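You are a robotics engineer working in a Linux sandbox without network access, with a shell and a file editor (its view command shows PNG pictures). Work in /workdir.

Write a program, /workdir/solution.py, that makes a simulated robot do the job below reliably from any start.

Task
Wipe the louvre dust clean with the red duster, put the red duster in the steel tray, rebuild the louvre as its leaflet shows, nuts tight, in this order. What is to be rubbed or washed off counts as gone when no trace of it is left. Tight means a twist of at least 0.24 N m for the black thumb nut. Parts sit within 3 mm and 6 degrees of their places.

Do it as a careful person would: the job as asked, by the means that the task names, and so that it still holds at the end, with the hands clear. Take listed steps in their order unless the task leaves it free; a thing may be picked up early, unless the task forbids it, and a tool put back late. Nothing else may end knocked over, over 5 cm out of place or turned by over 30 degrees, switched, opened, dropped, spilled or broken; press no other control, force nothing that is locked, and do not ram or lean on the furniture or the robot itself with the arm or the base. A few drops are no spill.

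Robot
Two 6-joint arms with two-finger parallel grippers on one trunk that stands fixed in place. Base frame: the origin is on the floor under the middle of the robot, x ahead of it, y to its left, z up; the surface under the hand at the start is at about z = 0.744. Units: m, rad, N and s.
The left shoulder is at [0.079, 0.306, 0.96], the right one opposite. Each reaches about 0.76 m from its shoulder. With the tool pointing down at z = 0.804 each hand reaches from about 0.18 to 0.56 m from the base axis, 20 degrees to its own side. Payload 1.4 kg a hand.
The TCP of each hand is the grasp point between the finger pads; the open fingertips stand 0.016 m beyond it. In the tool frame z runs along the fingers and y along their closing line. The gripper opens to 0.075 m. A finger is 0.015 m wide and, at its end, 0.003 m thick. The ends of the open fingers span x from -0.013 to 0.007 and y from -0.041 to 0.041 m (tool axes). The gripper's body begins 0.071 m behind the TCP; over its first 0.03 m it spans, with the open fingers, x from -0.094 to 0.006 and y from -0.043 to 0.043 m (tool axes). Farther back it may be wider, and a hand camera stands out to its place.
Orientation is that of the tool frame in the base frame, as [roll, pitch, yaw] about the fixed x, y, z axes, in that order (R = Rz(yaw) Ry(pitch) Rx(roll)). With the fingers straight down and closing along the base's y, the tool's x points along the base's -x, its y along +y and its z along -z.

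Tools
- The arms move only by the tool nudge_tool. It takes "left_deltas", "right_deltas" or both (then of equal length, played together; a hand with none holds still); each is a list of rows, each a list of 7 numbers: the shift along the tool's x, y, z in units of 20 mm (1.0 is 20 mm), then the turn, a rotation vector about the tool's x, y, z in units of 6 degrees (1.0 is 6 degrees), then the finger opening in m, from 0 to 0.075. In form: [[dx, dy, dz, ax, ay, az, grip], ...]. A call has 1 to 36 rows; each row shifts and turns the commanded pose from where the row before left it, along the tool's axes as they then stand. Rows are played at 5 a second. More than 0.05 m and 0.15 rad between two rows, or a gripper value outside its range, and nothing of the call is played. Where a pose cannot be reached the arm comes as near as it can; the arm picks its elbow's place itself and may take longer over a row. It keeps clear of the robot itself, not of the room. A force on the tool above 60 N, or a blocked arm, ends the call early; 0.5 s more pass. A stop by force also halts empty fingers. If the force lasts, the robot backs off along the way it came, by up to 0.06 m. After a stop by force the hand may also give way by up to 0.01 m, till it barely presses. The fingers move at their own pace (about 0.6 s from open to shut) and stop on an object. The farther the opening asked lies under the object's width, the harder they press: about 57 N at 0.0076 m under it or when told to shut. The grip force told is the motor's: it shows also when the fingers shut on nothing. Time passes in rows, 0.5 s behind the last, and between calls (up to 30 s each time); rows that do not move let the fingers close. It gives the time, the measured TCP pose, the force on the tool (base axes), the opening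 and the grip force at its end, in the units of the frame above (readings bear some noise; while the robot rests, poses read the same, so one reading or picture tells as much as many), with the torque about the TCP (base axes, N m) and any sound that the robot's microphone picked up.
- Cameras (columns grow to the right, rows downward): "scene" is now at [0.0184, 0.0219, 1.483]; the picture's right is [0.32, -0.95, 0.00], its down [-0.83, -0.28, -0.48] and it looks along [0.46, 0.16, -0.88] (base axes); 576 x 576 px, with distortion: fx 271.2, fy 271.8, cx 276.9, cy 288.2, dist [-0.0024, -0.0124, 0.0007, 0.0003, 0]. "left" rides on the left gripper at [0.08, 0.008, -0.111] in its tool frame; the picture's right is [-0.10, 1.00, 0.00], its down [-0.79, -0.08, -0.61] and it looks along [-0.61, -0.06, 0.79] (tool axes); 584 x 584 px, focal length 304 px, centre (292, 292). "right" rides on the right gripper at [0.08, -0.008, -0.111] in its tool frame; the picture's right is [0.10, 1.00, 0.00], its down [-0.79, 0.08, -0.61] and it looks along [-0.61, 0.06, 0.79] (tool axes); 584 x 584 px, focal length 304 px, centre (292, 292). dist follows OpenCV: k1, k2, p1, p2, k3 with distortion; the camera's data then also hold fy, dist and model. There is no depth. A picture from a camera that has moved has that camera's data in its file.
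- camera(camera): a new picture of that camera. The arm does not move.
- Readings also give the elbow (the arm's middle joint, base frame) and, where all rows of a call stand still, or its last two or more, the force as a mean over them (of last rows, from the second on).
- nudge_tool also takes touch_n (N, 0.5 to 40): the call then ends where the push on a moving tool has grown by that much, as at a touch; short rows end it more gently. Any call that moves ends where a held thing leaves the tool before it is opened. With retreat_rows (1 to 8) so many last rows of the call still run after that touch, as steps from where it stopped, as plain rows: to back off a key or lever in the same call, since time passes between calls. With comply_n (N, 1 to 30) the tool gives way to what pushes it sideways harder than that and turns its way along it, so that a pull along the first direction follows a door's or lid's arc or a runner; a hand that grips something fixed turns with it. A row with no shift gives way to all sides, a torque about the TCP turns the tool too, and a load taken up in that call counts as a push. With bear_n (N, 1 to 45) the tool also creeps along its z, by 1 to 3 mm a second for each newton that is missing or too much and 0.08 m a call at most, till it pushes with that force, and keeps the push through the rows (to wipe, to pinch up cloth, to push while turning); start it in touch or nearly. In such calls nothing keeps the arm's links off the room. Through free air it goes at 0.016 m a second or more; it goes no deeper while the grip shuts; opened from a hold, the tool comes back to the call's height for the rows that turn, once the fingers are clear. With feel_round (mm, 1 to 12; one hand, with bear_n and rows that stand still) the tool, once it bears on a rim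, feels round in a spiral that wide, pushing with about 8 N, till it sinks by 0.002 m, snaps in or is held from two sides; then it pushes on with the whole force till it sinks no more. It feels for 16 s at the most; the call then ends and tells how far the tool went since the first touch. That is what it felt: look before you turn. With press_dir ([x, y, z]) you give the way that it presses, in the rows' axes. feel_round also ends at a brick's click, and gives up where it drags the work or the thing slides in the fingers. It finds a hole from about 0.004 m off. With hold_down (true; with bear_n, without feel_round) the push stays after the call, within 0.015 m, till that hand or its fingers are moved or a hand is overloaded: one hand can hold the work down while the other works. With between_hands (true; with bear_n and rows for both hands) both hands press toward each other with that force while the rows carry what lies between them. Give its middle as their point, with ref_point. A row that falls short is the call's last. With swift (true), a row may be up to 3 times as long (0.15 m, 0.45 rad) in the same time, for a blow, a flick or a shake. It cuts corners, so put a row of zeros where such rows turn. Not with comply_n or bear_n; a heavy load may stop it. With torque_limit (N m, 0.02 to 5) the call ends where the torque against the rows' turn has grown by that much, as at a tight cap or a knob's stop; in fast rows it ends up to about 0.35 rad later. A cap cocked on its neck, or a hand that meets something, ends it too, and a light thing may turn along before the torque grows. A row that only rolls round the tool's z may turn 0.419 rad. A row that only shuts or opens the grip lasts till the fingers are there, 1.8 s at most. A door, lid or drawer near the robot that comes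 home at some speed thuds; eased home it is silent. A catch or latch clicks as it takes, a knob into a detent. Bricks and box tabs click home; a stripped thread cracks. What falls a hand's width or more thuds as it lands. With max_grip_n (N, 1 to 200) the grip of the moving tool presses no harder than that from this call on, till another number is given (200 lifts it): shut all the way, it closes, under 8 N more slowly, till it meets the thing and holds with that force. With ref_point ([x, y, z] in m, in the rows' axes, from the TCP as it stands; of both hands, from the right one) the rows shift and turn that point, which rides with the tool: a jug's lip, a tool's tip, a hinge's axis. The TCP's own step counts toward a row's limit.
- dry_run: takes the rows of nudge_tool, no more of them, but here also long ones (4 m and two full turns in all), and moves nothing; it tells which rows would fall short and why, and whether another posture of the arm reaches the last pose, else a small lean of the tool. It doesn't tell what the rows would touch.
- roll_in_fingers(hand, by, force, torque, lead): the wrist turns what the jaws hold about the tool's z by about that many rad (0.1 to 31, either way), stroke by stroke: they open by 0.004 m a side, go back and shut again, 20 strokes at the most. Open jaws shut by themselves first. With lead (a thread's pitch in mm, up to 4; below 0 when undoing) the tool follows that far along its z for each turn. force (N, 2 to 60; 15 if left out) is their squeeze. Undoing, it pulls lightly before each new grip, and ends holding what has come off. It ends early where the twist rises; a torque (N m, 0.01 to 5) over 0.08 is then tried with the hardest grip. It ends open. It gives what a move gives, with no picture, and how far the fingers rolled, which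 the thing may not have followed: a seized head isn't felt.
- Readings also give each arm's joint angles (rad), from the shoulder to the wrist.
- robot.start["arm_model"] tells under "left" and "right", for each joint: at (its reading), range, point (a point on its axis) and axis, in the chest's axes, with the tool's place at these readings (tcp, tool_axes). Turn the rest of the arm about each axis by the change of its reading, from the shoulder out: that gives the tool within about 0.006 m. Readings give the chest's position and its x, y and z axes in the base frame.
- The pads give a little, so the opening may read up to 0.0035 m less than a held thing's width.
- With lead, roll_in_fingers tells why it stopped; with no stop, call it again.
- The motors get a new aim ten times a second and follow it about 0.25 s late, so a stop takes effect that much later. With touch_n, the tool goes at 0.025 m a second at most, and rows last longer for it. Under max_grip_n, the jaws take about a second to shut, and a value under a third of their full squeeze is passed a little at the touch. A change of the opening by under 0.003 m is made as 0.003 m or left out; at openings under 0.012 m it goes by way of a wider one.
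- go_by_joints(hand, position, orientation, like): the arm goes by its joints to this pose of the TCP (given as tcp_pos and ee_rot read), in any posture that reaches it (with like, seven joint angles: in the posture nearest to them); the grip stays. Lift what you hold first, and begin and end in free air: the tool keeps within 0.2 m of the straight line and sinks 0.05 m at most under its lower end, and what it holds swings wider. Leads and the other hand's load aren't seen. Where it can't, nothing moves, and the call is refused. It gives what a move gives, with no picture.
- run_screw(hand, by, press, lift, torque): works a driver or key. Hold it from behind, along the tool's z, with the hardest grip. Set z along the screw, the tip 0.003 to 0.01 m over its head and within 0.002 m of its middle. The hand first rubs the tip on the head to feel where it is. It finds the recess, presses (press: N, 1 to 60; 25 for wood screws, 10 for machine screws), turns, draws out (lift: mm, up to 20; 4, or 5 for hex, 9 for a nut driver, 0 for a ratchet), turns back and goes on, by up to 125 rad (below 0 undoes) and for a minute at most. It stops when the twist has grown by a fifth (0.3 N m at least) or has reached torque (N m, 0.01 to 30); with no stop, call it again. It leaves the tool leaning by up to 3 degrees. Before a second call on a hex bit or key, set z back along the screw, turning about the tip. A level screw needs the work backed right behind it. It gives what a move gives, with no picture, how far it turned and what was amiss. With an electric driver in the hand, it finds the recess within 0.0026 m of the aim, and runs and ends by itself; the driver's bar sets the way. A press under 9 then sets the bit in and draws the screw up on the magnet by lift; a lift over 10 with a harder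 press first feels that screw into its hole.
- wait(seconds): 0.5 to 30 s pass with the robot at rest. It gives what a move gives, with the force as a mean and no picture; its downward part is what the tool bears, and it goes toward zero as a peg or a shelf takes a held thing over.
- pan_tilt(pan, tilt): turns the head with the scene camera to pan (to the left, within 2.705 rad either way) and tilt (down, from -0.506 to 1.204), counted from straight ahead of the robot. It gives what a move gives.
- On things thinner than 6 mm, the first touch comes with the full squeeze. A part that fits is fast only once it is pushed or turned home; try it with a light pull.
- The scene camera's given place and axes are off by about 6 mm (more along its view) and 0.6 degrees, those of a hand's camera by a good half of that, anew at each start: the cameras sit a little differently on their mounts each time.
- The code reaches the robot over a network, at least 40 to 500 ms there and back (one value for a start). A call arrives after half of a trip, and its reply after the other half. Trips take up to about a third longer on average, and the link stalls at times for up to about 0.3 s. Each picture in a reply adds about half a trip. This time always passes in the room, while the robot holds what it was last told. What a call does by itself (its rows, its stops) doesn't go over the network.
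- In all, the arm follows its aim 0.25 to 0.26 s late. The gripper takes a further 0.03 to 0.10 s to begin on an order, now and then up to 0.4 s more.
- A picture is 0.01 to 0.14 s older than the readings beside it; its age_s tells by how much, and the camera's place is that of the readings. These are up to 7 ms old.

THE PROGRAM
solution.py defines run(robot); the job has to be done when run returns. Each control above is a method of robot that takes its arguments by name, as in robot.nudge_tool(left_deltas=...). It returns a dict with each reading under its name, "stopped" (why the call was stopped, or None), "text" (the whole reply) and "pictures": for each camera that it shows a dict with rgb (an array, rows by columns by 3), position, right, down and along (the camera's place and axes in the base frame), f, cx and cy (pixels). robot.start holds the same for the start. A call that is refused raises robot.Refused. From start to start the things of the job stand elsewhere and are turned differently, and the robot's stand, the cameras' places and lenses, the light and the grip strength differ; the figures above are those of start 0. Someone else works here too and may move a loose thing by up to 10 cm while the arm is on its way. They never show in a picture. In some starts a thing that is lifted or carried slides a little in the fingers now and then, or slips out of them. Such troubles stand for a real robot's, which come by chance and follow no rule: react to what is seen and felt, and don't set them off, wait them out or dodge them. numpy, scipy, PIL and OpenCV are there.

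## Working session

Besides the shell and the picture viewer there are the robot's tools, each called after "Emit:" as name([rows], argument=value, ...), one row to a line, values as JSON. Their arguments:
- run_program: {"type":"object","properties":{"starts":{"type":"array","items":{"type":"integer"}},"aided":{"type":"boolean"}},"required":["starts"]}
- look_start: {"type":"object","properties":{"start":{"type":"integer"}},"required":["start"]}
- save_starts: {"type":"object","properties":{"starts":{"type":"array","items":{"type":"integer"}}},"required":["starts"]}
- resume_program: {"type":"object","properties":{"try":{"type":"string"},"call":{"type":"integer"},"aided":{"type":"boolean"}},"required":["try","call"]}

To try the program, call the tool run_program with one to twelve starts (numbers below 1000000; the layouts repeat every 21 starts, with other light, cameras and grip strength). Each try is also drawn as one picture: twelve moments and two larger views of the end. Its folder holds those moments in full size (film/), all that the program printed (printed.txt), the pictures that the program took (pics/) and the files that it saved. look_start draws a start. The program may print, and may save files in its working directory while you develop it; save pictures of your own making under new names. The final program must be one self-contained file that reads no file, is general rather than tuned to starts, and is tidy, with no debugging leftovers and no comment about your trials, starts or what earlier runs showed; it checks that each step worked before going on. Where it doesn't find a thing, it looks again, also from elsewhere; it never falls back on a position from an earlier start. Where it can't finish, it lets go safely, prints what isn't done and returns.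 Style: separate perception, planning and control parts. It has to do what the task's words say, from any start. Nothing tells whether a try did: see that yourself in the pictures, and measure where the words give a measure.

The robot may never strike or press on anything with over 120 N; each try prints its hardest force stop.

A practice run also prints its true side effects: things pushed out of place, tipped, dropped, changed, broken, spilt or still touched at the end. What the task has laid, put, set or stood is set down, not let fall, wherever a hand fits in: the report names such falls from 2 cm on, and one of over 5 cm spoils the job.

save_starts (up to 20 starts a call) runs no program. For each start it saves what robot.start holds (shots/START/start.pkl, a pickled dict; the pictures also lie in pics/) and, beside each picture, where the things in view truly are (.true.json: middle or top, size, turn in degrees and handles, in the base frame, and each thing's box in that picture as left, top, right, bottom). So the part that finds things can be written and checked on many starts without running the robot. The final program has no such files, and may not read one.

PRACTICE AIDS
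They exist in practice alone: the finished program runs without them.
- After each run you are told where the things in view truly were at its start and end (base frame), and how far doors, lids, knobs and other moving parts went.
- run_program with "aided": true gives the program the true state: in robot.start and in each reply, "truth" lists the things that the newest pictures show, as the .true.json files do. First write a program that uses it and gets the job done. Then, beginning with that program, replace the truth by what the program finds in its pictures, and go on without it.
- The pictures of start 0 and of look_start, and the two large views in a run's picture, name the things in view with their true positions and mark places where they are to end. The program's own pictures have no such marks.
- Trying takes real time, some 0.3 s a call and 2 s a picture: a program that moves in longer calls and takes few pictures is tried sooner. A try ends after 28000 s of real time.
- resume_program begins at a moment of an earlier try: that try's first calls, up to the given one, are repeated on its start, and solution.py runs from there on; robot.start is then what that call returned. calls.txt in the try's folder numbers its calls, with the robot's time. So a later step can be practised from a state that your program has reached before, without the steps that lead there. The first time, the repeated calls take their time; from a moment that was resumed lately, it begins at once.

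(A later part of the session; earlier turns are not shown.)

View /workdir/v/a.png

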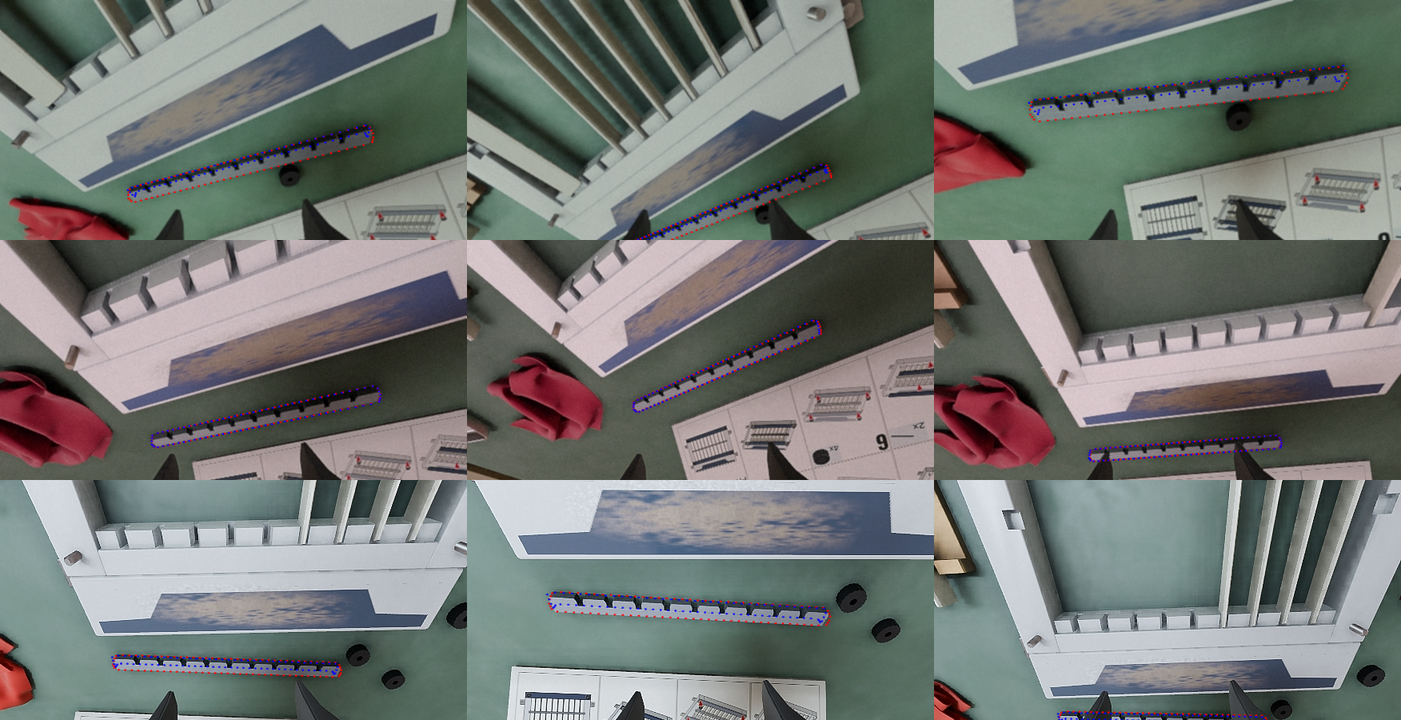

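```bash
cd /workdir/dev; cat > /tmp/e.py <<'E'
import sys;sys.argv=['','bar','3']
from t39 import *
for run,i,r in cases('bar'):
    if run[-2:] not in('69','72'): continue
    d=data(run);recs=[p for p in d['pics'] if r['n0']<p['n']<=r['n1'] and p['cam']!='scene'];pics=[getpic(run,x) for x in recs];room=room_at(d,recs[0])
    h=Hunt(pics,BAR,place_of(r['lost']),room.low_blocks())
    T=rolled(BAR,flat_pose(.114,.011,.016,87*DEG),0) if run[-2:]=='69' else rolled(BAR,flat_pose(.122,-.003,.013,77*DEG),np.pi/2)
    for tones in(['not green','dark'],['dark','bluish'],['not green','dark','light']):
        h.tones=tones;print(tones,[round(float(h.sides(p,shifted(T,np.outer(span(.004,.0005),[1,0,0])),span(.5,.025),1.2)[0].mean(1).max()),2) for p in pics])
    h.tones=['not green','dark']
    for p in pics[::2]:
        print(' '.join('(%.0f,%.0f y%.0f)'%(*(lambda e:(*e.mean(0)[:2]*1000,np.arctan2(*(e[1]-e[0])[1::-1])/DEG))(p.on_level(x,0.008)),) for x in h.ridges(p,0)))
    print([[round(100*notches_agree(p,rolled(BAR,T,k*np.pi/2))) for k in range(4)] for p in pics])
E
python - < /tmp/e.py 2>&1 | tail -20
```

```text
['not green', 'dark'] [0.23, 0.21, 0.19]
['dark', 'bluish'] [0.41, 0.4, 0.42]
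['not green', 'dark', 'light'] [0.67, 0.58, 0.68]
(136,8 y88) (51,119 y1) (140,-50 y-87) (108,73 y88) (110,65 y81) (62,115 y-4) (145,130 y84) (128,86 y-81) (39,120 y4) (48,92 y0)
(136,7 y89) (133,1 y85) (136,139 y-89) (57,118 y-1) (127,-4 y81) (56,89 y-0) (128,84 y-82) (110,93 y3) (108,120 y3) (152,-99 y-79)
[[31, 13, -31, -12], [28, 11, -28, -10], [45, 12, -45, -11]]
['not green', 'dark'] [0.23, 0.14, 0.23]
['dark', 'bluish'] [0.32, 0.3, 0.31]
['not green', 'dark', 'light'] [0.5, 0.37, 0.53]
(144,-70 y-89) (79,118 y0) (86,88 y-1) (92,115 y-3) (136,112 y75) (76,91 y2) (129,116 y83) (147,-76 y88) (22,-117 y1) (137,-65 y-83)
(145,-69 y-89) (148,-76 y88) (140,-66 y-85) (118,-10 y86) (114,-11 y83) (137,111 y75) (144,53 y88)
[[-49, 7, 49, -7], [-1, 8, 2, -7], [-46, 0, 47, 1]]
```

```bash
cd /workdir/dev; cat > /tmp/e.py <<'E'
from ed import *
cut('55','def rolled','def notches','''def rolled(part, place, angle):
    """The place of a part that is rolled over on the spot by a multiple of a right angle."""
    result = place @ pose(-part.size[2] / 2 * UP, rot_about(0, angle)) @ pose(part.size[2] / 2 * UP)
    return raised(result, (np.abs(result[2, 1:3]) - np.abs(place[2, 1:3])) @ part.size[1:] / 2)


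''')
cut('55','    ripple =','\n\nclass Hunt','''    ripple = soft(np.median(light[:, whole] - light[:, whole].mean(2, keepdims=True), 1).std(1), 0.015, 0.06)
    lower, upper = ((ripple * facing)[half].sum() / (facing[half].sum() + 0.3) for half in (rim[:, 1] < -0.008, rim[:, 1] >= -0.008))
    return lower - upper
''')
sub('55',('BAR: ["not green", "dark"]','BAR: ["not green", "dark", "light"]'),('for _ in range(10)','for _ in range(16)'))
cut('55','    def long_parts',None,'''    def long_parts(self):
        """Places of whole parts, each after a figure that is positive if it is convincing."""
        options = [self.at_rest(picture, pixels, roll) for picture in self.pictures
                   for roll in ([0] if self.part is STRIP else [0, np.pi / 2]) for pixels in self.ridges(picture, roll)]
        for score, place in sorted(options, key=lambda option: -option[0] - self.right_way_up(option[1])[0])[:10]:
            place, plainness = by_ends(self.pictures, self.part, self.fitted(place)[0], self.tones[:2], 0.06 * self.part.size[0])
            agreement, place = self.right_way_up(place)
            place, share = self.fitted(place)
            yield (score, share, plainness, agreement), place

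    def right_way_up(self, place):
        """Only the tie bar's sides differ. Tells how well the best of them agrees, and the place that goes with it."""
        if self.part is not BAR:
            return 0.4, place
        places = [rolled(BAR, place, quarter * np.pi / 2) for quarter in range(4)]
        agreements = [np.mean([notches_agree(picture, place) for picture in self.pictures]) for place in places]
        return max(agreements), places[np.argmax(agreements)]
''')
cut('dev/t39.py',';t1=time','    du=',''';out=sorted(o,key=lambda x:-np.dot(x[0],[1,1,.3,1]));out=out[:1]+[x for x in out if norm(place_of(P.box(x[1]).middle)-place_of(P.box(out[0][1]).middle))>.012]
''')
sub('dev/t39.py',('x[3]','x[1]'))
cut('dev/t39.py',"' '.join(f'{show(P,W)}","\nif __name","' '.join(show(P,W)+','.join('%.0f'%(100*x) for x in s) for s,W in out[:int(sys.argv[2])])")
E
python - < /tmp/e.py;  python t39.py bar 2 2>&1 | tail -12;python t39.py vane 2 2>&1 | tail -24
```

```text
63.1 15s T(206,-10,-31 y-89 t90) (207,-11,-31 y-89 p-0 r90)37,93,31,48 (209,-54,-32 y-89 p-1 r-91)13,68,3,56
64.1 15s T(222,-11,-32 y83 t90) (221,-11,-30 y83 p1 r93)59,55,3,80 (230,98,-24 y87 p6 r91)18,35,7,69
65.1 15s T(198,-17,-32 y-78 t90) (200,-17,-31 y-77 p0 r90)43,90,32,73 (186,36,-28 y-77 p0 r90)25,82,22,71
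67.1 14s T(231,-32,-32 y-84 t90) (231,-33,-30 y-83 p-0 r90)45,96,62,70
68.1 15s T(286,-60,-32 y-90 t90) (285,-61,-30 y-90 p-0 r-92)61,58,76,90 (286,-111,-31 y90 p-1 r92)35,47,9,89
69.1 14s T(114,11,7 y87 t0) (114,11,8 y87 p-0 r-4)50,93,105,67 (117,23,5 y87 p-0 r-1)41,76,25,47
70.1 15s T(207,36,-29 y82 t180) (207,34,-28 y83 p1 r-179)42,68,40,81 (190,-76,-26 y81 p-1 r-179)7,43,20,87
72.1 15s T(122,-3,4 y77 t90) (123,-3,6 y77 p-0 r-91)33,77,13,67 (117,-27,5 y77 p0 r-89)29,67,24,66
74.1 15s T(232,112,-29 y65 t0) (235,111,-28 y65 p-0 r-2)63,84,26,67 (229,99,-29 y65 p-0 r-1)57,81,13,63
78.1 16s T(250,-50,-32 y87 t90) (249,-55,-32 y88 p0 r97)55,66,4,69
79.1 15s T(220,-32,-32 y86 t90) (219,-35,-31 y86 p0 r93)60,65,2,84 (224,-15,-32 y90 p-1 r-90)16,27,17,79
80.1 15s T(199,-70,-32 y90 t90) (200,-89,-31 y90 p-0 r89)57,64,36,84 (199,-72,-30 y89 p-0 r89)57,71,54,44
63.0 11s T(-12,-82,-15 y-1 t89) (-12,-83,-14 y3 p-13 r83)74,67,69,40 (-88,8,15 y-90 p-0 r6)33,52,18,40
63.3 13s T(-52,-278,-15 y82 t0) (-53,-294,-8 y-7 p1 r94)54,56,19,40 (-50,-281,12 y-7 p1 r-4)25,56,16,40
64.0 13s T(-3,-109,-1 y-0 t90) (-36,-301,-4 y0 p-1 r88)34,63,18,40 (-5,-110,1 y6 p-1 r82)34,50,21,40
64.3 11s T(-3,-109,-1 y-0 t90) (-4,-110,1 y7 p-1 r82)43,51,31,40 (-16,-111,3 y6 p-1 r85)43,41,28,40
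65.0 14s T(21,216,-17 y86 t20) (4,228,-13 y-3 p0 r86)50,64,35,40 (22,261,-5 y-3 p1 r81)31,73,18,40
65.3 13s T(4,-193,-33 y-88 t102) (-50,-250,-3 y2 p-2 r89)45,58,10,40 (-36,-249,-4 y2 p-3 r88)35,63,9,40
67.0 13s T(-23,246,-17 y90 t19) (-27,227,-7 y0 p-0 r88)55,62,8,40 (-17,292,-7 y1 p-0 r-3)37,57,56,40
67.3 11s T(-46,-225,-17 y84 t20) (-87,-60,14 y-89 p-7 r89)59,64,73,40 (-50,-270,-18 y-6 p-0 r90)46,61,41,40
68.0 13s T(-3,262,-17 y89 t20) (-5,238,-12 y-1 p0 r4)24,69,32,40 (8,273,-11 y-1 p-0 r86)37,48,9,40
68.3 14s T(-0,-211,-16 y-82 t0) (23,-246,-10 y8 p0 r88)42,62,17,40 (-0,-223,-7 y8 p0 r92)31,59,21,40
69.0 14s T(1,113,-14 y90 t0) (11,71,-2 y-0 p-0 r84)44,61,17,40 (-87,47,12 y-90 p-0 r-0)44,56,27,40
69.3 14s (-36,-309,-6 y3 p-0 r1)58,81,113,40 (-86,-69,14 y-89 p-8 r90)52,62,60,40
70.0 12s T(-9,-198,-22 y16 t86) (-105,-43,-20 y-89 p2 r0)45,76,37,40 (-80,-63,14 y-86 p-6 r91)33,59,33,40
70.3 12s T(-10,-198,-22 y12 t87) (-5,-247,-11 y6 p2 r94)47,73,56,40 (-10,-200,-20 y-13 p8 r87)23,66,68,40
72.0 13s T(-59,208,-16 y79 t19) (-33,246,-17 y-10 p0 r92)49,61,70,40 (-29,238,-5 y-2 p-13 r91)39,41,22,40
72.3 11s T(-40,-290,-16 y88 t0) (-38,-282,-9 y-2 p-1 r86)24,66,28,40 (-39,-326,-9 y-7 p0 r0)23,56,29,40
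74.0 13s T(-3,-50,-1 y86 t9) (-5,-50,2 y-4 p-9 r-3)44,80,36,40 (-4,-150,4 y-0 p0 r90)56,41,11,40
74.3 14s T(-12,-193,-32 y-88 t75) (-4,-51,1 y-4 p-9 r-4)39,39,51,40 (-65,-309,-13 y-11 p-9 r91)18,59,36,40
78.0 11s T(11,190,-33 y84 t77) (-104,42,-19 y-89 p-1 r0)33,72,38,40 (12,190,-26 y-8 p-5 r85)41,38,40,40
78.3 9s T(-29,-229,-17 y83 t20) (-28,-276,-12 y-6 p1 r92)31,59,22,40 (-51,-273,-13 y-6 p1 r92)29,52,16,40
79.0 11s T(8,213,-10 y-81 t13) (-43,284,-6 y-85 p1 r-4)21,49,47,40 (60,293,-6 y-86 p1 r2)18,45,64,40
79.3 14s T(-3,-105,-1 y0 t90) (-3,-107,0 y-3 p-2 r82)42,71,49,40 (-21,-240,-3 y-1 p-2 r88)40,72,6,40
80.0 12s T(-9,181,-30 y13 t89) (-1,99,-2 y1 p1 r83)37,59,14,40 (-87,66,14 y90 p-0 r-1)31,57,24,40
80.3 12s T(-3,-251,-16 y-83 t0) (-1,-292,-7 y7 p-0 r2)52,66,79,40 (-6,-236,-4 y7 p0 r90)41,78,33,40
```

```bash
cd /workdir/dev; cat > /tmp/e.py <<'E'
from ed import *
sub('55',('TONES = {VANE: ["light", "yellow"], BAR','TONES = {BAR'),('np.ones((2, 2))','np.ones((5, 5))'),
('''        self.screens = [Box(raised(block.middle, block.half[2] - 0.005), 2 * block.half) for block in FRAME_BLOCKS]
''',''),('screens=self.screens','screens=FRAME_CORE'),
('''    def fitted(self, place):
        return fit_to_views(self.pictures, self.part, place, spread((1, 0.2, 0.4), (0.6, 1, 0.6)), screens''','''    def fitted(self, place, doubt=spread((1, 0.2, 0.4), (0.6, 1, 0.6))):
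        return fit_to_views(self.pictures, self.part, place, doubt, screens'''),
('''        """Places of whole parts, each after a figure that is positive if it is convincing."""
''',''),
('yield (score, share, plainness, agreement), place','yield score + share + 0.3 * plainness + agreement - self.CONVINCING[self.part], place'),
('    LEVELS =','    CONVINCING = {BAR: 1.45, STRIP: 1.0, NUT: 1.0}\n    LEVELS ='),('return 0.4, place','return 0, place'))
open('/workdir/src/55_strays.py','a').write('''
    def nuts(self):
        for picture in self.pictures:
            for rough in SEARCHES[NUT].rough_places(picture, np.add.outer(self.middle, [-0.15, 0.15]).ravel(), 14):
                tops = picture.on_level(picture.project(place_of(rough)), self.LEVELS + NUT.size[2])
                for top in tops[np.maximum(*self.misfit(tops - NUT.size[2] * UP, 0.002)) < 0.002][::2]:
                    place, share = self.fitted(pose(top), spread(0.1, (3, 3, 2)))
                    blacks = [view.share_of("black", apply(place, NUT.top())) for view in self.pictures]
                    black = np.median([0] + [black for black in blacks if black is not None] * 2)
                    yield share + min(black, 0.45) - self.CONVINCING[NUT], place

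    def places(self):
        """All convincing places, the best first."""
        options = sorted(self.nuts() if self.part is NUT else self.long_parts(), key=lambda option: -option[0])
        return [place for merit, place in options if merit > 0]
''')
sub('55',('picture.on_level(np.tile(pixel, (len(levels), 1)), levels[:, None])','picture.on_level(pixel, levels)'),('on_level','on_levels'))
cut('30','    def on_level','    def normals','''    def on_levels(self, pixel, heights):
        ray = self.camera[:3, :3] @ np.r_[(pixel - self.centre) / self.focal, 1]
        return self.eye + np.outer((heights - self.eye[2]) / min(ray[2], -1e-3), ray)

''')
sub('20',('STUD_BLOCKS =','FRAME_CORE = [Box(raised(block.middle, block.half[2] - 0.005), 2 * block.half) for block in FRAME_BLOCKS]\nSTUD_BLOCKS ='))
sub('50',('''    sunk = [Box(raised(block.middle, block.half[2] - 0.005), 2 * block.half) for block in FRAME_BLOCKS]
''',''),('screens=sunk + screens','screens=FRAME_CORE + screens'),
('def rough_places(self, picture, area)','def rough_places(self, picture, area, most)'),('self.apart, self.count + 4)','self.apart, most)'),('self.rough_places(picture, area))','self.rough_places(picture, area, self.count + 4))'),
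('''    """A part and where it was last seen."""

    def __init__(self, part, place, fitted=False):
        self.part, self.place, self.fitted = part, place, fitted
        self.stand = [] if self.on_frame else part.stand_under(place)
''','''    """A part and where it was last seen. It is astray if it lies neither in its seat nor as loose parts are laid out."""

    def __init__(self, part, place, fitted=False, astray=False):
        self.part, self.place, self.fitted, self.astray = part, place, fitted, astray
        self.stand = [] if fitted or astray else part.stand_under(place)
'''))
cut('50','    @property\n    def on_frame','    def is_same_as','')
cut('50','def held_place',None,'''def held_place(picture, part, place, pads, tones, reach):
    """Where a part is seen in the fingers, or None. It may have slid, and a wide part shows if it has pivoted too."""
    if part is NUT:
        fit = Fit(picture, NUT, place, spread((0.3, 0.7, 0.1), (2.5, 0.4, 0.7)), tones=tones)
        return fit.place if fit.share > 0.45 + 45 * norm(fit.motion[3:]) else None
    results = []
    for pitch in (0, 4, -4, 8, -8):
        doubt = spread((0.3, 1.5 if pitch else 0.7, 0.1), (0.8, 0.4, 0.7))
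        fit = Fit(picture, part, pads @ pose(rotation=rot_about(1, pitch * DEG)) @ inv(pads) @ place, doubt, tones=tones)
        guess, plainness = by_ends([picture], part, fit.place, tones, reach)
        fit = Fit(picture, part, guess, doubt / 2, tones=tones)
        results.append((fit.share + 0.3 * plainness - 0.04 * abs(pitch), fit, plainness))
        if results[0][1].share > 0.7 or part is not STRIP:
            break
    _, fit, plainness = max(results, key=lambda result: result[0])
    lacks_end = plainness < 0.1 and picture.shows(ends_of(part, fit.place)).any()
    return fit.place if fit.share > 0.5 and not lacks_end else None
''')
sub('60',('(thing.part is not part or thing.fitted)','(thing.part is not part or thing.fitted or thing.astray)'),
('''self.leaflet, self.idle_arm, self.things, self.bare_stands, self.held = [], [], [], [], None
''','''self.leaflet, self.idle_arm, self.things, self.lost, self.bare_stands, self.held = [], [], [], [], [], None
'''),
('''    missed = ((np.abs(seen[..., 0]) > 0.88) | (seen[..., 1] < -0.88) | (seen[..., 1] > -0.17)).mean(1)
''','''    hidden = np.any([block.hides(points, place_of(tools @ calibration.mount)[:, None]) for block in FRAME_CORE], 0)
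    missed = (hidden | (np.abs(seen[..., 0]) > 0.88) | (seen[..., 1] < -0.88) | (seen[..., 1] > -0.17)).mean(1)
'''))
sub('65',('[Thing(part, place)], goals)','[Thing(part, place, astray=True)], goals)'),
('''            here = hand_costs(room, arm.calibration, (thing.place @ grip.turns)[:, None] @ holds, grip.opening, [thing])
''','''            starts = (thing.place @ grip.turns)[:, None] @ holds
            here = hand_costs(room, arm.calibration, starts, grip.opening, [thing])
            here[apply(starts, grip.tips)[..., 2].min(-1) < TABLE - 0.002] = np.inf
'''),
('''        tips = np.vstack(Hand.fingers(Hand.FINGER_BLOCKS[0], self.part.size[1]))
''',''),('(axes @ tips.T)','(axes @ self.tips.T)'),('        self.offsets, self.tilts =','        self.tips = np.vstack(Hand.fingers(Hand.FINGER_BLOCKS[0], part.size[1]))\n        self.offsets, self.tilts ='),
('rough_ways=[(0, 6), (11','rough_ways=[(0, 5), (11'))
sub('70',('''self.calibration, self.whites, self.parked, self.lag = None, [], False, self.LAG''','''self.calibration, self.whites, self.parked = None, [], False
        self.lag, self.trim = self.LAG, np.zeros(6)'''),
('return joints + self.lag * leads[1:]','return joints + self.trim + self.lag * leads[1:]'),('self.play(joints + self.lag * creep','self.play(joints + self.trim + self.lag * creep'),
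('''            if norm((apply(self.tool, [point]) - apply(tool, [point]))[0, :2]) < tolerance * (1 + attempt / 4):
                break
''','''            self.trim += 0.7 * np.clip(self.calibration.joints(tool) - self.q, -0.012, 0.012) * (self.ROCKING == 0)
            if norm((apply(self.tool, [point]) - apply(tool, [point]))[0] * [1, 1, 0.2]) < tolerance * (1 + attempt / 4):
                break
'''),
('is plumb above where it should be."""','is plumb above where it should be.\n\n        What the load makes the joints sag is trimmed out of the aims that follow.\n        """'))
sub('80',('''        arm.play(self.way_to(arm, arm.calibration.joints(tool), load, grip), grip)
        arm.anchor()''','''        arm.play(self.way_to(arm, arm.calibration.joints(tool), load, grip), grip)
        arm.anchor()
        arm.trim[:] = 0'''),('if not thing.on_frame]','if not thing.astray]'),
('''            if any(norm(place_of(thing.place) - place) < 0.015 for place in self.refuted):''','''            if self.times_refuted(thing.place):'''),
('''    def overview(''','''    def refute(self, thing):
        """Notes that a thing is not where it was seen. It may be close by."""
        self.refuted.append(place_of(thing.place))
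        self.room.lost.append(thing)

    def times_refuted(self, place):
        return sum(norm(place_of(place) - other) < 0.015 for other in self.refuted)

    def overview('''))
open('/workdir/src/80_cell.py','a').write('''
    def hunt(self, arm, part, near, pictures=()):
        """Looks about a place from three sides for one more part, however it lies. Gives its place, or None."""
        if part not in Hunt.TONES:
            return None
        self.use(arm)
        ground, pictures = flat_pose(*place_of(near)[:2], -0.002, yaw_of(near)), list(pictures)
        for side in (0, 1, -1):
            if part is NUT:
                points, yaw = NUT.box(near, 0.02).corners(), heading_to(arm.calibration, place_of(near)) + side
            else:
                points, yaw = apply(ground, np.stack(grid(span(0.56, 0.28) * part.size[0], side * 0.06 + span(0.05, 0.05), [0]), -1)), None
            pictures.append(self.look(arm, points, nearest=0.2, yaw=yaw))
        known = [thing.place for thing in self.room.things if thing.part is part]
        for place in Hunt(pictures, part, place_of(near), self.room.low_blocks()).places():
            if self.times_refuted(place) < 2 and not any(coincide(part, place, other) for other in known):
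                return place
        return None

    def hunt_for(self, part, near):
        arm = min(self.arms, key=lambda arm: norm(place_of(arm.calibration.root) - place_of(near)) + 0.1 * arm.parked)
        place = self.hunt(arm, part, near)
        if place is not None:
            self.room.things.append(Thing(part, place, astray=not (part is NUT and place[2, 3] < TABLE + 0.018)))

    def one_more(self, part):
        """The loose parts of a kind. Looks for those that were lost, then for those laid out, then everywhere."""
        room = self.room
        for thing in [thing for thing in room.lost if thing.part is part]:
            room.lost.remove(thing)
            self.hunt_for(part, raised(thing.place, -max(thing.place[2, 3], 0)))
        self.find({part: 1})
        for u, v in [(0, 0), (0.13, 0), *(points.mean(0)[:2] for points in SURVEY)]:
            if not room.all_of(part):
                self.hunt_for(part, flat_pose(u, v, 0, np.pi / 2 * (u > 0.2 or v == 0)))
        return room.all_of(part)
''')
sub('50',('def fit_to_views','''def coincide(part, place, other):
    local = ends_of(part, inv(other) @ place)
    return abs(local[:, 0].mean()) < 0.5 * part.size[0] and (abs(local[:, 1].mean()) if part is NUT else np.abs(local[:, 1]).max()) < 0.016


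def fit_to_views'''))
sub('85',('if not thing.on_frame:','if not thing.astray:'),('spread((0.3, 0.5, 1), (3, 3, 1)), tones=SEATS[thing.part].tones)','spread((0.3, 0.5, 1), (3, 3, 1)), tones=SEATS[thing.part].tones + ["off table"])'),
('self.workplace.refuted.append(place_of(thing.place))','self.workplace.refute(thing)'),
('clear=20, entry=20','clear=20, entry=18.5'),
('''        return bool(np.abs(misses[:, 1]).max() < 0.004 and misses''','''        return bool((np.abs(misses[:, :2]) < (0.009, 0.004)).all() and misses'''),
('''                return norm(miss[:2]) < 0.009
''','''                return norm(miss[:2]) < (0.006 if seat.part is NUT else 0.009) and miss[2] > seat.rest - 0.003
'''),
('''        for swing in (1.0, 1.7, 2.5, 3.2):''','''        for swing, along in ((1.0, 0), (1.5, 0.002), (2.0, -0.002), (2.6, 0)):'''),('low @ flat_pose(0, 0, 0, yaws)','low @ flat_pose(along, 0, 0, yaws)'),
('''        thing.place, self.grasp, self.room.held = self.grasp.goal, None, None
''','''        thing.place, thing.astray = self.grasp.goal, thing.part is not NUT or self.grasp.goal[2, 3] > TABLE + 0.018
        self.grasp = self.room.held = None
'''),
('''        if seen is None:
            return False
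        fitted = seat.holds(raised(goal, rest), seen)
        self.room.things.append(Thing(part, goal if fitted else seen, fitted))
''','''        if seen is None or not seat.holds(raised(goal, rest), seen):
            hunted = self.workplace.hunt(arm, part, goal, pictures)
            seen = seen if hunted is None else hunted
        if seen is None:
            return False
        fitted = seat.holds(raised(goal, rest), seen)
        self.room.things.append(Thing(part, goal if fitted else seen, fitted, not fitted))
'''),
('''        misses = ends_of(self.part, inv(goal) @ place) - ends_of(self.part, pose())
''','''        ends = ends_of(self.part, inv(goal) @ place)
        misses = ends[ends[:, 0].argsort()] - ends_of(self.part, pose())
'''),
('''        """Brings the part over its goal and sees how it sits in the fingers."""''','''        """Brings the part over its goal and looks how it sits in the fingers. Tells whether it is seen there."""'''),
('''                self.in_hand = inv(arm.tool) @ place
                break
''','''                self.in_hand = inv(arm.tool) @ place
                return True
        return False
'''),
('''    def put_aside(self):
        """Sets the part down at a stopover that this grasp reaches, or else where it was taken from."""''','''    def put_back(self):
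        self.grasp.goal = self.grasp.thing.place @ self.grasp.turn
        self.set_down()

    def put_aside(self):
        """Sets the part down at a stopover that this grasp reaches, or else where it was taken from."""'''))
cut('85','        last = None\n','            if direct:','''        viewed = []
        for _ in range(12):
            plan, direct = self.plan(things, goals)
            alike = [arm is plan.arm and norm(untwist(inv(tool) @ plan.tool) * np.repeat([0.03, 1], 3)) < 0.03 for arm, tool in viewed]
            if not any(alike[-1:]):
                viewed.append((plan.arm, plan.tool))
                planned_for, plan.thing = plan.thing.place, self.look_closely(plan)
                things = [plan.thing]
                if not any(alike) or np.abs(ends_of(plan.thing.part, plan.thing.place) - ends_of(plan.thing.part, planned_for)).max() > 0.012:
                    continue
''')
sub('85',('            last = None\n','            viewed = []\n'))
cut('90','        self.workplace.find({part: 1})\n','        if part is VANE:','''        things = self.workplace.one_more(part)
        if not things:
            raise Trouble(f"no {part.name} is to be found")
        things = sorted((thing for thing in things if thing.astray), key=lambda thing: -thing.place[2, 3])[:1] or things
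''')
sub('90',('''        fitter.carry(seat.clear + 0.012)
''','''        if not fitter.carry(seat.clear + 0.012) and part in (BAR, STRIP) and self.attempt % 3 == 0:
            fitter.put_back()
            raise Trouble(f"the {part.name} does not sit in the fingers as it should")
'''),('for attempt in range(self.TRIES)','for self.attempt in range(self.TRIES)'),('if attempt and','if self.attempt and'),
('self.robot, self.workplace, self.at_seat, self.rakings_left = robot, None, None, 4','self.robot, self.workplace, self.at_seat, self.attempt, self.rakings_left = robot, None, None, 0, 4'),
('''        self.wiper.fetch_for([floor + 0.02 * UP])
''','''        if all(np.isinf(leaning(self.room, arm, [floor + 0.02 * UP])[1]) for arm in self.workplace.arms):
            self.room.things.remove(tray)
            self.workplace.refute(tray)
            raise Trouble("no hand reaches the tray")
        self.wiper.fetch_for([floor + 0.02 * UP])
'''),('cloth.lies_in(self.room.all_of(TRAY)[0])','cloth.lies_in(self.room.all_of(TRAY)[0], 0.85 - 0.025 * self.attempt)'))
sub('50',('def lies_in(self, tray)','def lies_in(self, tray, share)'),('.all(1).mean() > 0.85 and norm','.all(1).mean() > share and norm'))
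sub('dev/job.py',("lambda s,r,t:LOG('in tray'","lambda s,r,t,*x:LOG('in tray'"),("def _wrapf","wrap_method(Workplace,'hunt',lambda s,r,a,P,T,*x:LOG('HUNT',P.name,P6(T),r is not None and (P6(r),r[2,:3].round(2)),TRUE(s,P.name,place_of(T if r is None else r))))\ndef _wrapf"),("lambda s,r,h:LOG('held',","lambda s,r,h:LOG('held',r or 'UNSEEN',"))
sub('sm',("TROUBLE|LOST","TROUBLE|UNSEEN|HUNT|LOST"))
E
python - < /tmp/e.py; grep -n "on_frame\|on_level(" ../src/* *.py | grep -v "^lib" | cut -c1-120; cat compat.py; cat build.py
```

```text
t22.py:12:            ts=[t for t in room.things if t.on_frame and not t.fitted] or [t for t in room.things if t.part is
t5.py:3:b=p.on_level(np.array([[219,279.],[339,262]]),TABLE);print(b*1000,norm(b[0]-b[1]))
t5.py:5:    t=p.on_level(np.array([[204,184.],[337,171]]),TABLE+h);print(h,norm(t[0]-t[1]).round(3),(t-b)[:,:2].ravel()*
Room.bare_stands=[];Fitter.misgrasps=Fitter.misfits=0;Job.at_seat=None
Job.rakings_left=4
"""build.py [devfile ...]: concatenates src/*.py (and dev files) into solution.py; lib.py always gets src alone."""
import glob,sys
src=''.join(open(f).read() for f in sorted(glob.glob('/workdir/src/*.py')))
open('/workdir/dev/lib.py','w').write(src)
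if sys.argv[1:]!=['lib']:
    open('/workdir/solution.py','w').write(src+''.join('\n\n'+(open('/workdir/dev/'+f).read() if f.endswith('.py') else f+'\n') for f in sys.argv[1:]))
```

```bash
cd /workdir/dev; cat > /tmp/e.py <<'E'
from ed import *
sub('60',('''    def tall_blocks''','''    def lose(self, thing):
        self.things = [other for other in self.things if other is not thing]
        self.lost.append(thing)

    def tall_blocks'''))
sub('80',('self.room.lost.append(thing)','self.room.lose(thing)'))
sub('90',('''            self.room.things.remove(tray)
            self.workplace.refute''','''            self.workplace.refute'''),('''            self.room.things.remove(self.room.held)
            self.fitter.grasp =''','''            self.room.held.place = self.fitter.grasp.arm.tool @ self.fitter.in_hand
            self.room.lose(self.room.held)
            self.fitter.grasp ='''))
sub('85',('''        self.grasp.goal = self.grasp.thing.place @ self.grasp.turn
        self.set_down()
''','''        """Sets the part down where it was taken from, to be looked for anew."""
        thing = self.grasp.thing
        self.grasp.goal = thing.place @ self.grasp.turn
        self.set_down()
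        self.room.lose(thing)
'''))
open('compat.py','a').write('Room.lost=[];Thing.astray=False;Job.attempt=0;Arm.trim=property(lambda s:s.__dict__.setdefault("_t",np.zeros(6)),lambda s,v:s.__dict__.__setitem__("_t",v))\n')
E
python - < /tmp/e.py; cat > t40.py <<'E'
"""t40 part: merits of true and false hunts on all drop pictures"""
from t39 import *
def two(a):
    run,i,r=a;d=data(run);recs=[p for p in d['pics'] if r['n0']<p['n']<=r['n1'] and p['cam']!='scene'];P=eval(sys.argv[1])
    pics=[getpic(run,x) for x in recs];room=room_at(d,recs[0]);room.bare_stands=stands(run,r['n1'])+[(P,b) for t in room.things if t.part is P for b in t.stand];room.things=[t for t in room.things if t.part is not P]
    du=[x for x in d['truth'] if x['name']=='louvre dust'][0];Fi=pose([-0.0015,0.001,0])@inv(flat_pose(*du['centre'],-yaw_of(d['base']))@pose([-0.135,0,0]))
    ts=np.array([apply(Fi,[x['centre']])[0] for x in d['truth']+r['truth'] if P.name in x['name'] and 'centre' in x])
    h=Hunt(pics,P,place_of(r['lost']),room.low_blocks());o=sorted(h.nuts() if P is NUT else h.long_parts(),key=lambda x:-x[0]);out=[];done=[]
    for m,T in o:
        if m<-.15 or any(coincide(P,T,x) for x in done): continue
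        done.append(T);ok=norm(ts-place_of(P.box(T).middle)).min()<.022
        out.append('%.0f'%(m*100)+('' if ok else show(P,T).replace(' y0 p0 r0','')))
    return f'{run[-2:]}.{i} '+' '.join(out) if out else ''
if __name__=='__main__':
    with mp.Pool(2) as pool: print('; '.join(filter(None,pool.map(two,list(cases(''))))).replace('-0 ','0 ').replace(' y0 p0 r0','').replace(' y0 p0 r-0',''))
E
sed -i 's/t=Thing(PARTS\[n\],T);t.fitted=f/t=Thing(PARTS[n],T,f)/' dv.py
for p in NUT STRIP; do python t40.py $p 2>&1 | tail -8; echo; done
```

```text
63.0 18(-53,-136,-29) 3(39,-131,-27) 3(21,-136,-30) 1(-69,-127,-29) -5(-76,-69,-28) -6(-4,-133,-28) -7(67,-128,-29) -10(-78,13,-29); 63.2 9 -3(177,237,-32) -12(124,233,-31); 63.3 -5(20,-288,-22) -6(-169,-241,-25) -11(-170,-262,-27) -13(-49,-369,-30) -14(-169,-214,-28); 64.0 6(-78,-60,-22) -9(-78,-85,-22) -11(69,5,-30); 64.1 15(260,42,-32); 64.2 20(120,241,-34) 4(246,246,-31) -3(49,438,-28) -11(111,455,-26) -11(148,457,-22) -14(13,433,-28); 64.3 18(84,-61,-24) -7(-80,-73,-30) -8(-76,-57,-14) -10(-79,-96,-29); 65.0 20(174,193,-30); 65.2 21(175,193,-33) 13(224,225,-34); 65.3 -5(34,-218,-29); 67.0 37 22(-21,163,-27) 15(134,228,-31) 13(-74,163,-29) 8(-62,112,-16) 6(-89,162,-25) 5(9,165,-26) 5(-2,126,-2) 2(-73,181,-24) -0(-3,166,-26) -3(36,165,-27) -4(41,113,-14) -4(-47,168,-29) -5(22,111,-15) -5(44,97,-26) -7(-1,108,-18) -9(83,167,-28) -10(67,177,-31) -11(64,113,-17) -13(51,305,-28) -13(52,262,-31); 67.1 -10(200,68,-32); 67.2 34(83,32,-25) 30(82,60,-23) 12(32,-138,-28) 12(77,-131,-29) 8(69,137,-24) 7(81,5,-20) 4(-26,-137,-28) 4(46,137,-24) 1(-57,-138,-28) -6(55,-133,-27) -10(23,139,-29); 67.3 -0(-80,-103,-30) -6(-75,-120,-11) -12(-170,-191,-31) -14(-170,-158,-29) -15(-170,-207,-28); 68.0 -12(73,248,-29) -12(-68,232,-29) -14(-149,111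,-29) -14(-56,219,1); 68.1 -12(280,11,-29); 68.2 15 -4(-33,466,-18); 68.3 -9(70,-193,-16) -10(-69,-271,-14) -11(-69,-121,-30) -12(5,-355,-23) -13(-43,-343,-22) -13(-77,-63,-21) -13(-78,-88,-22) -15(43,-80,-29); 69.0 -9(-4,164,-28) -9(-20,165,-28) -12(135,171,-28) -14(-72,24,-10) -14(-71,74,-28); 69.1 17(44,-137,-27) 3(69,-131,-26) -2(162,79,-29) -8(67,138,-28) -11(114,105,7) -12(23,-130,-28) -13(68,106,-29); 69.3 -14(-170,-242,-28); 70.0 -4(-80,-86,-30) -4(-77,15,-28); 70.1 22(197,153,-32) 18(174,86,-30) -5(298,118,-30) -10(161,77,-6) -10(185,-88,-28) -14(66,-137,-28); 70.2 40 -2(159,220,-31); 70.3 -10(-168,-131,-26); 72.0 -8(-78,61,-19) -12(120,262,-31); 72.1 9(67,-138,-28) 9(39,-138,-28) 0(52,-137,-28) -3(26,-138,-28) -4(3,-138,-28) -8(-14,-137,-23); 72.2 15(183,272,-29) 3(121,263,-29) -4(189,198,-30) -5(157,158,-27) -11(26,198,-8) -14(10,213,-27); 72.3 7 -12(46,-366,-28); 74.0 10(54,-131,-26) 7(-79,-89,-30) -5(35,-134,-26) -10(-77,9,-25) -11(-74,62,-27) -13(73,-45,-29) -14(10,68,-33) -14(-70,-127,-30) -14(68,93,-28) -15(18,94,-29); 74.1 41(190,187,-32) 36(184,101,-32) -8(259,174,-28) -8(179,23,-30) -9(176,-6,-29) -11(152,164,-28) -13(269,199,-26) -13(189,48,-29); 74.2 22(191,187,-33); 74.3 16 -1(-75,-127,-29) -8(68,-125,-29) -12(50,-127,-31); 78.0 8(119,261,-30) 4(63,114,-16) -2(-75,171,-29) -12(118,177,-27) -12(-36,127,-2) -14(18,114,-18) -14(-6,164,-27) -14(147,172,-30) -15(-56,129,5); 78.1 -12(67,-138,-27); 78.2 28(184,240,-33) 25(119,261,-32) -12(10,164,-4); 79.0 45(159,219,-29) -4(-30,119,-24) -13(-79,42,-29); 79.1 45(208,124,-32) -2(64,-137,-28) -11(219,39,-29); 79.2 -8(-34,435,-18) -9(147,466,-20) -10(124,464,-24); 79.3 12(-79,-61,-30) 8(-77,-31,-23) -1(-78,-91,-22) -8(47,-250,-16) -11(-27,-140,-24) -14(-3,-139,-20) -14(-66,-136,-19) -15(-89,-255,-24); 80.0 6(-58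,126,-0) -2(-76,18,-17) -7(-69,108,-28) -8(-79,41,-29) -9(-66,72,-28) -14(8,72,-30) -14; 80.1 12(181,23,-32) 2(186,-163,-30) 0(181,52,-31) -4(158,43,-3) -5(186,-16,-30) -9(187,-74,-31) -10(186,-107,-30) -10(187,-47,-31); 80.2 -7(117,425,-23) -14(185,486,-29)

63.2 98 91; 64.2 112 102; 65.0 42; 65.2 21; 65.3 -13(-128,-254,-1 y3 p-1 r5) -13(-114,-279,0 y2 p-1 r6); 67.2 51; 67.3 25(-87,-4,6 y-90 p-1 r-1) 1; 68.0 28; 68.2 108 103; 69.1 -10(-81,71,2 y3 p-11 r0); 69.2 99(182,310,-33 y-24 p0 r4) 76; 70.2 7; 72.2 63 52 21(68,519,-32 y-9 p0 r7); 74.0 -9(-9,-147,1 y0 p0 r3); 74.2 10; 74.3 -5(-124,-274,-3 y-1 p-2 r5); 78.2 100 86; 79.0 11; 79.2 105 92; 80.0 -7(-86,-32,4 y-90 p0 r1); 80.2 86 57
```

```bash
cd /workdir/dev; python t40.py BAR 2>&1 | tail -8
```

```text
63.1 42; 63.2 -15(110,458,-17 y11 p0 r-90); 64.1 49; 64.2 -6(141,477,-10 y18 p-4 r-0) -6(168,473,-10 y28 p-1 r-0); 65.1 71; 67.1 85; 67.2 50; 67.3 7(-73,18,-28 y90 p0 r180); 68.1 86; 68.3 -11(70,-365,-20 y-12 p-1 r0); 69.0 29; 69.1 97 3 -6(141,9,10 y88 p-2 r85); 69.2 13; 70.0 43; 70.1 59; 70.3 -13(-78,4,1 y90 p-1 r87) -15; 72.1 35; 74.1 77; 78.1 47; 79.1 64; 79.2 21(27,466,-9 y8 p1 r-2); 79.3 -14(28,-270,-5 y-3 p-3 r0); 80.0 -8(-72,-9,-19 y89 p-5 r-91) -8(43,163,-26 y0 p-1 r89); 80.1 71; 80.3 41
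```

```bash
cd /workdir/dev; cat > /tmp/e.py <<'E'
from ed import *
cut('55','                for top in tops','    def places','''                for top in tops[np.abs(self.misfit(tops - NUT.size[2] * UP, 0.008)[1]) < 0.0013]:
                    place = self.fitted(pose(top), spread(0.1, (3, 3, 1)))[0]
                    yield np.sort([self.roundness(view, place) for view in self.pictures])[-2:].mean() - self.CONVINCING[NUT], place

    def roundness(self, picture, place):
        """How plainly a black nut stands out all round at this place."""
        points, tangents = NUT.outline(apply(inv(place), [picture.eye])[0])
        rim = apply(place, points)
        plain = picture.agreement(picture.project(rim), picture.normals(rim, tangents), self.tones, 1.5) * picture.shows(rim, FRAME_CORE)
        return np.mean(plain ** 4) * soft(picture.share_of("black", apply(place, NUT.top())) or 0, 0.1, 0.3)

''')
sub('55',('NUT: 1.0}','NUT: 0.3}'))
E
python - < /tmp/e.py; python t40.py NUT 2>&1 | tail -8
```

```text
63.0 19(-57,-13,5) -10(-62,45,-29) -10(-66,-122,-19) -12(65,-14,-30) -12(-74,-65,-17) -13(-70,13,-16) -14(-73,-17,-17) -14(-62,70,-22); 63.1 53(253,7,-29) 2(55,59,5) 0(58,89,-7) -10(186,50,-30) -13(186,28,-30) -15(10,98,-29) -15(42,89,6); 63.2 55(124,232,-30) 53(176,236,-30) 38; 63.3 1(-104,-281,-10) -2(-172,-249,-30) -4(-90,-284,-22) -5(-18,-284,2) -5(-170,-214,-29) -6(74,-377,-7) -6(-15,-300,-23) -7(-62,-278,3) -8(-50,-359,-19) -8(-45,-280,3) -9(-172,-280,-29) -9(-34,-358,-19) -10(-75,-293,-22) -11(-57,-295,-22) -12(9,-271,-12) -15(-171,-175,-29) -15(-171,-303,-29); 64.0 0(-71,-41,6) -2(60,-121,-7) -3(-70,-69,6) -8(-45,-114,-29) -12(61,-86,-29); 64.1 55(258,41,-30) 10(200,-136,-29) 6(235,116,-30) 0(207,-84,-30) -1(65,-94,-29) -2(203,-110,-29) -3(230,90,-29) -9(216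,-11,-29) -9(221,17,-30) -10(209,-65,-29) -11(228,71,-29); 64.2 59(245,245,-30) 59(120,239,-32) 16(134,450,-19) 14(110,444,-19) 13(145,452,-20) 10(91,435,-19) 5(51,427,-15) -5(75,434,-20); 64.3 13(34,-279,-10) -4(-71,-48,5) -8(-72,-72,6) -8(59,-80,-30) -14(-71,-281,-12) -14(21,-119,0); 65.0 58(174,193,-30) 17(149,176,6) -12(-53,118,5); 65.2 59(174,192,-31) 52(221,225,-31) -1(-29,349,-12) -14(129,353,-25) -15; 65.3 -0(-70,-52,6) -1(32,-252,-12) -9(-168,-134,-29) -14(30,-207,-13); 67.0 60(133,228,-30) 51 9(-92,201,1) 9(51,305,-29) 3(-71,190,-13) 1(29,191,-13) -3(66,179,-29) -4(-7,135,6) -5(33,134,5) -6(15,135,5) -6(-58,134,5) -9(-169,228,-29) -11(55,135,5) -12(44,322,-12) -13(-168,265,-29) -14(-8,401,-22) -14(84,167,-29); 67.1 8(215,64,-28) 7(199,67,-30) 4(198,87,-30) -9(218,38,-29); 67.2 8(53,115,5) 2(-67,113,6) 1(35,114,6) -2(5,114,6) -2(-67,-114,6) -2(-45,115,6) -15(-56,-132,-19); 67.3 -1(-170,-205,-30) -3(-170,-157,-29) -3(-170,-130,-29) -7(-171,-174,-29) -9(-177,-239,-29) -11(-170,-93,-30) -12(50,-120,6) -13(-170,-261,-29) -14(-168,-112,-30) -15(63,-133,6); 68.0 3(68,244,-12) -4(-56,219,2) -8(-61,256,-13) -12(79,383,-22) -13(-25,176,-29) -14(55,388,-22); 68.1 14(283,68,-29) 13(281,-189,-29) 2(315,-12,-30) 1(286,-75,-29) 1(289,-132,-29) -1(281,11,-29) -2(389,-105,-30) -2(383,-37,-30) -2(281,-161,-29) -5(281,-99,-29) -5(281,-29,-29) -7(409,35,-28) -7(281,-116,-30) -8(284,-52,-29) -10(281,36,-29) -10(407,70,-29) -10(402,53,-30); 68.2 62 22(-35,469,-22) 3(123,432,-22) -3(103,437,-22) -11(152,420,-15); 68.3 -1(-61,-265,-5) -2(-41,-331,-8) -3(-36,-224,-11) -4(93,-212,-20) -6(-70,-288,-28) -8(64,-207,-8) -10(-69,-62,5) -11(-23,-326,-18) -12(67,-182,-12) -12(-6,-226,-22) -13(31,-195,-8) -13(-39,-195,-10) -13(-69,-83,5) -14(78,-258,3) -14(-67,-247,4) -15(90,-264,-30); 69.0 2(-36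,42,-28) 2(8,41,-28) 1(44,41,-28) -1(23,41,-28) -1(-16,42,-28) -2(59,71,-2) -4(-59,70,-3) -5(6,131,5) -5(-57,108,6) -6(4,70,-2) -6(37,70,-2) -7(-20,80,7) -7(-36,70,-2) -7(21,70,-2) -7(118,178,-25) -8(-73,177,-24) -11(64,89,-16) -15(29,125,-1); 69.1 7(54,115,6) 3(62,92,-12) 1(54,62,6) 0(21,114,5) -1(34,114,6) -7(31,63,6) -9(137,70,6) -9(115,106,6) -13(-15,-116,-30) -14(66,69,-25) -14(118,47,6); 69.3 -1(-171,-194,-30) -4(-172,-244,-30) -6(-170,-267,-29) -7(-169,-296,-30) -11(-171,-226,-30) -14(-170,-165,-30); 70.0 6(-67,-121,7) -9(130,-85,7) -10(-57,14,-30) -10(54,-121,6); 70.1 60(196,152,-31) 16(174,86,-30) 7(173,127,6) 6(186,-88,-29) 6(190,-60,-29) -0(194,-33,-29) -1(216,139,-29) -3(168,-54,5) -3(197,-5,-29) -3(297,118,-30) -3(170,-72,5) -7(207,74,-29) -7(155,75,5) -7(297,96,-29) -9(202,28,-29) -13(213,114,-29) -14(298,77,-29); 70.2 59 15(158,220,-30); 70.3 -4(-69,-120,7) -6(-169,-104,-28) -10(-170,-187,-29) -12(22,-212,5) -15(-24,-211,5) -15(-9,-182,-23) -15(-35,-186,-22); 72.0 55(120,262,-30) 1(-59,97,5) -4(-59,120,5); 72.1 6(59,109,-30) 4(63,-126,-11) 3(35,109,-29) 2(18,109,-29) 0(53,85,6) -13(-49,108,-29) -15(114,41,5); 72.2 59(183,271,-29) 57(122,264,-29) 55(189,197,-30) 0(32,280,-29) -8(56,237,-30) -8(155,140,4) -9(133,297,-30) -11(53,284,-29) -11(149,300,-30) -11(190,307,-30) -12(209,310,-30) -12(75,288,-29) -13(118,286,-28); 72.3 58 5(-93,-404,-7) 0(29,-254,3) -3(-171,-226,-29) -3(7,-309,-13) -5(-72,-251,4) -6(-73,-275,5) -6(-5,-253,3) -7(33,-283,-11) -9(-95,-274,7) -10(-19,-367,-13) -10(-1,-366,-15) -13(-170,-276,-30) -15(-170,-175,-29); 74.0 -6(7,-118,-30) -7(-57,19,5) -8(55,47,7) -9(-59,-119,-29) -9(59,-20,-30) -9(-56,45,5) -11(-2,14,-6) -11(-74,11,-14) -12(-57,73,6) -13(56,70,6) -13(30,-118,-29) -15(66,14,-25); 74.1 56(189,187,-31) 42(184,101,-31) 7(189,47,-30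) 5(187,20,-29) 0(287,219,-29) -3(160,118,5) -3(260,174,-29) -5(214,100,-30) -5(268,192,-29) -6(226,126,-30) -6(275,227,-30) -6(240,131,-29) -7(179,-0,-30) -7(246,147,-29) -9(155,50,6) -9(200,71,-30) -11(159,33,5) -13(291,187,-29) -14(152,177,-29) -15(85,179,-30); 74.2 60(190,186,-31) -14(142,342,-20) -14(130,351,-27); 74.3 39 -1(-70,-73,6) -5(13,-240,-12) -14(33,-118,-29); 78.0 13(119,261,-30) -1(-56,129,5) -3(-73,177,-25) -3(49,234,-11) -3(117,178,-25) -4(56,134,5) -5(-25,177,-29) -6(-71,91,-6) -7(-6,131,5) -8(49,99,-28) -10(-5,103,-29) -11(-42,99,-28) -11(-7,178,-29) -11(17,130,4) -12(39,129,4) -12(147,172,-30) -13(-12,237,4) -14(-72,64,-7) -14(49,258,-12) -14(54,290,-30) -15(-57,178,-24); 78.1 -0(244,-42,-29) -2(245,-19,-29) -4(243,-81,-29) -9(241,-108,-29) -9(233,48,-30) -10(235,9,-30) -10(237,66,-30) -10(232,-48,-30); 78.2 55(184,240,-31) 54(119,261,-31) -4(52,285,-22) -6(-30,412,-22) -11(-18,412,-23) -11(55,257,3) -14(131,412,-22); 78.3 -9(-170,-209,-29) -9(-171,-129,-29) -9(-170,-160,-29) -11(-170,-98,-29) -13(-170,-81,-29) -14(-71,-120,6) -15(-170,-228,-29); 79.0 63(159,219,-29) 7(-28,119,-20) 4(-60,121,-7) -13(56,121,-7) -13(-54,95,5); 79.1 62(207,123,-30) 1(219,39,-29) -5(63,110,-19) -6(218,17,-30) -9(206,-161,-29); 79.2 18(-35,435,-19) 12(123,459,-19) 5(-2,441,-20) 5(23,444,-19) 4(41,449,-22) 4(105,459,-22) 4(63,450,-19) 4(158,461,-14) 4(-15,441,-22) 2(-69,427,-15) 2(83,454,-19) -7(146,461,-15) -13(181,476,-24); 79.3 4(52,-267,-27) 0(46,-245,-12) -3(42,-220,3) -5(8,-262,-24) -7(-53,-263,-24) -7(-15,-261,-24) -9(60,-89,-30) -11(-18,-218,4) -13(69,-118,5) -14(-57,-233,3) -14(24,-224,3); 80.0 8(-59,98,0) 6(51,72,-30) 6 5(8,72,-30) 5(28,72,-30) 5(41,217,-9) 4(84,177,-30) 3 2(-61,120,-9) -2(-6,130,6) -3(6,130,5) -4(57,130,6) -6(24,102,4) -7(133,179,-24) -7(-28,103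,5) -7(9,102,4) -7(-9,103,5) -7(44,103,5) -9(40,131,5) -10(-36,131,6) -12(-69,71,6); 80.1 2(193,-175,-30) 1(195,43,-30) -2(195,11,-29) -5(193,-116,-29) -8(153,-118,5) -9(157,-46,5) -9(180,52,-30) -10(163,-168,6) -10(157,-73,6) -11(148,-97,5) -11(162,8,6) -11(163,-151,6) -13(150,40,5) -14(157,-18,5); 80.2 9(116,425,-19) 2(-45,428,-20) 0(85,426,-20) -1(56,425,-20) -1(32,425,-20) -2(100,425,-20) -2(-80,429,-15) -3(150,426,-14) -7(181,421,-29) -11(-86,412,-30) -13(47,255,-11); 80.3 1(32,-189,-13) -5(37,-206,3) -11(21,-208,3) -12(83,-182,-30)
```

```bash
cd /workdir/dev; sed -i 's/NUT: 0.3}/NUT: 0.56}/' ../src/55*; time python t35.py '02[0237]*' 2>&1 | tail -50 | cut -c1-110 | tr '\n' ';'
```

```text
0/84 ;0/42 ;1/1 ;1/43 ;2/44 ;2/2 v4:FAIL;3/45 n4:d;3/3 v4:FAIL n4:d;3/24 n4:d;4/4 s1:s, n2:s, n3:d n4:d;4/46 s1:s, n2:s, n3:d n4:d;4/25 s1:s, n2:s, n3:d n4:d;5/5 s2:s,5;5/26 s2:s,5;5/47 lean[ 0. inf];6/48 n4:d;6/27 n4:d;6/6 n4:d;7/49 ;7/7 ;7/28 ;8/50 ;8/8 v4:FAIL;9/9 v4:FAIL s2:s,5;9/51 v2:FAIL s2:s,5;9/30 v4:FAIL s2:s,;10/52 tb:s,;10/10 v4:FAIL tb:s,;10/31 tb:s,;11/53 ;12/12 n2:s,;12/54 n2:s,;13/97 rake8:-;13/76 rake7:-;13/13 rake7:2;14/56 v1:FAIL;14/14 v1:FAIL;15/57 ;15/15 ;16/58 ;16/16 ;17/17 ;17/59 ;18/60 ;18/18 ;19/61 ;
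real	2m48.062s
user	5m12.716s
sys	0m3.241s
```

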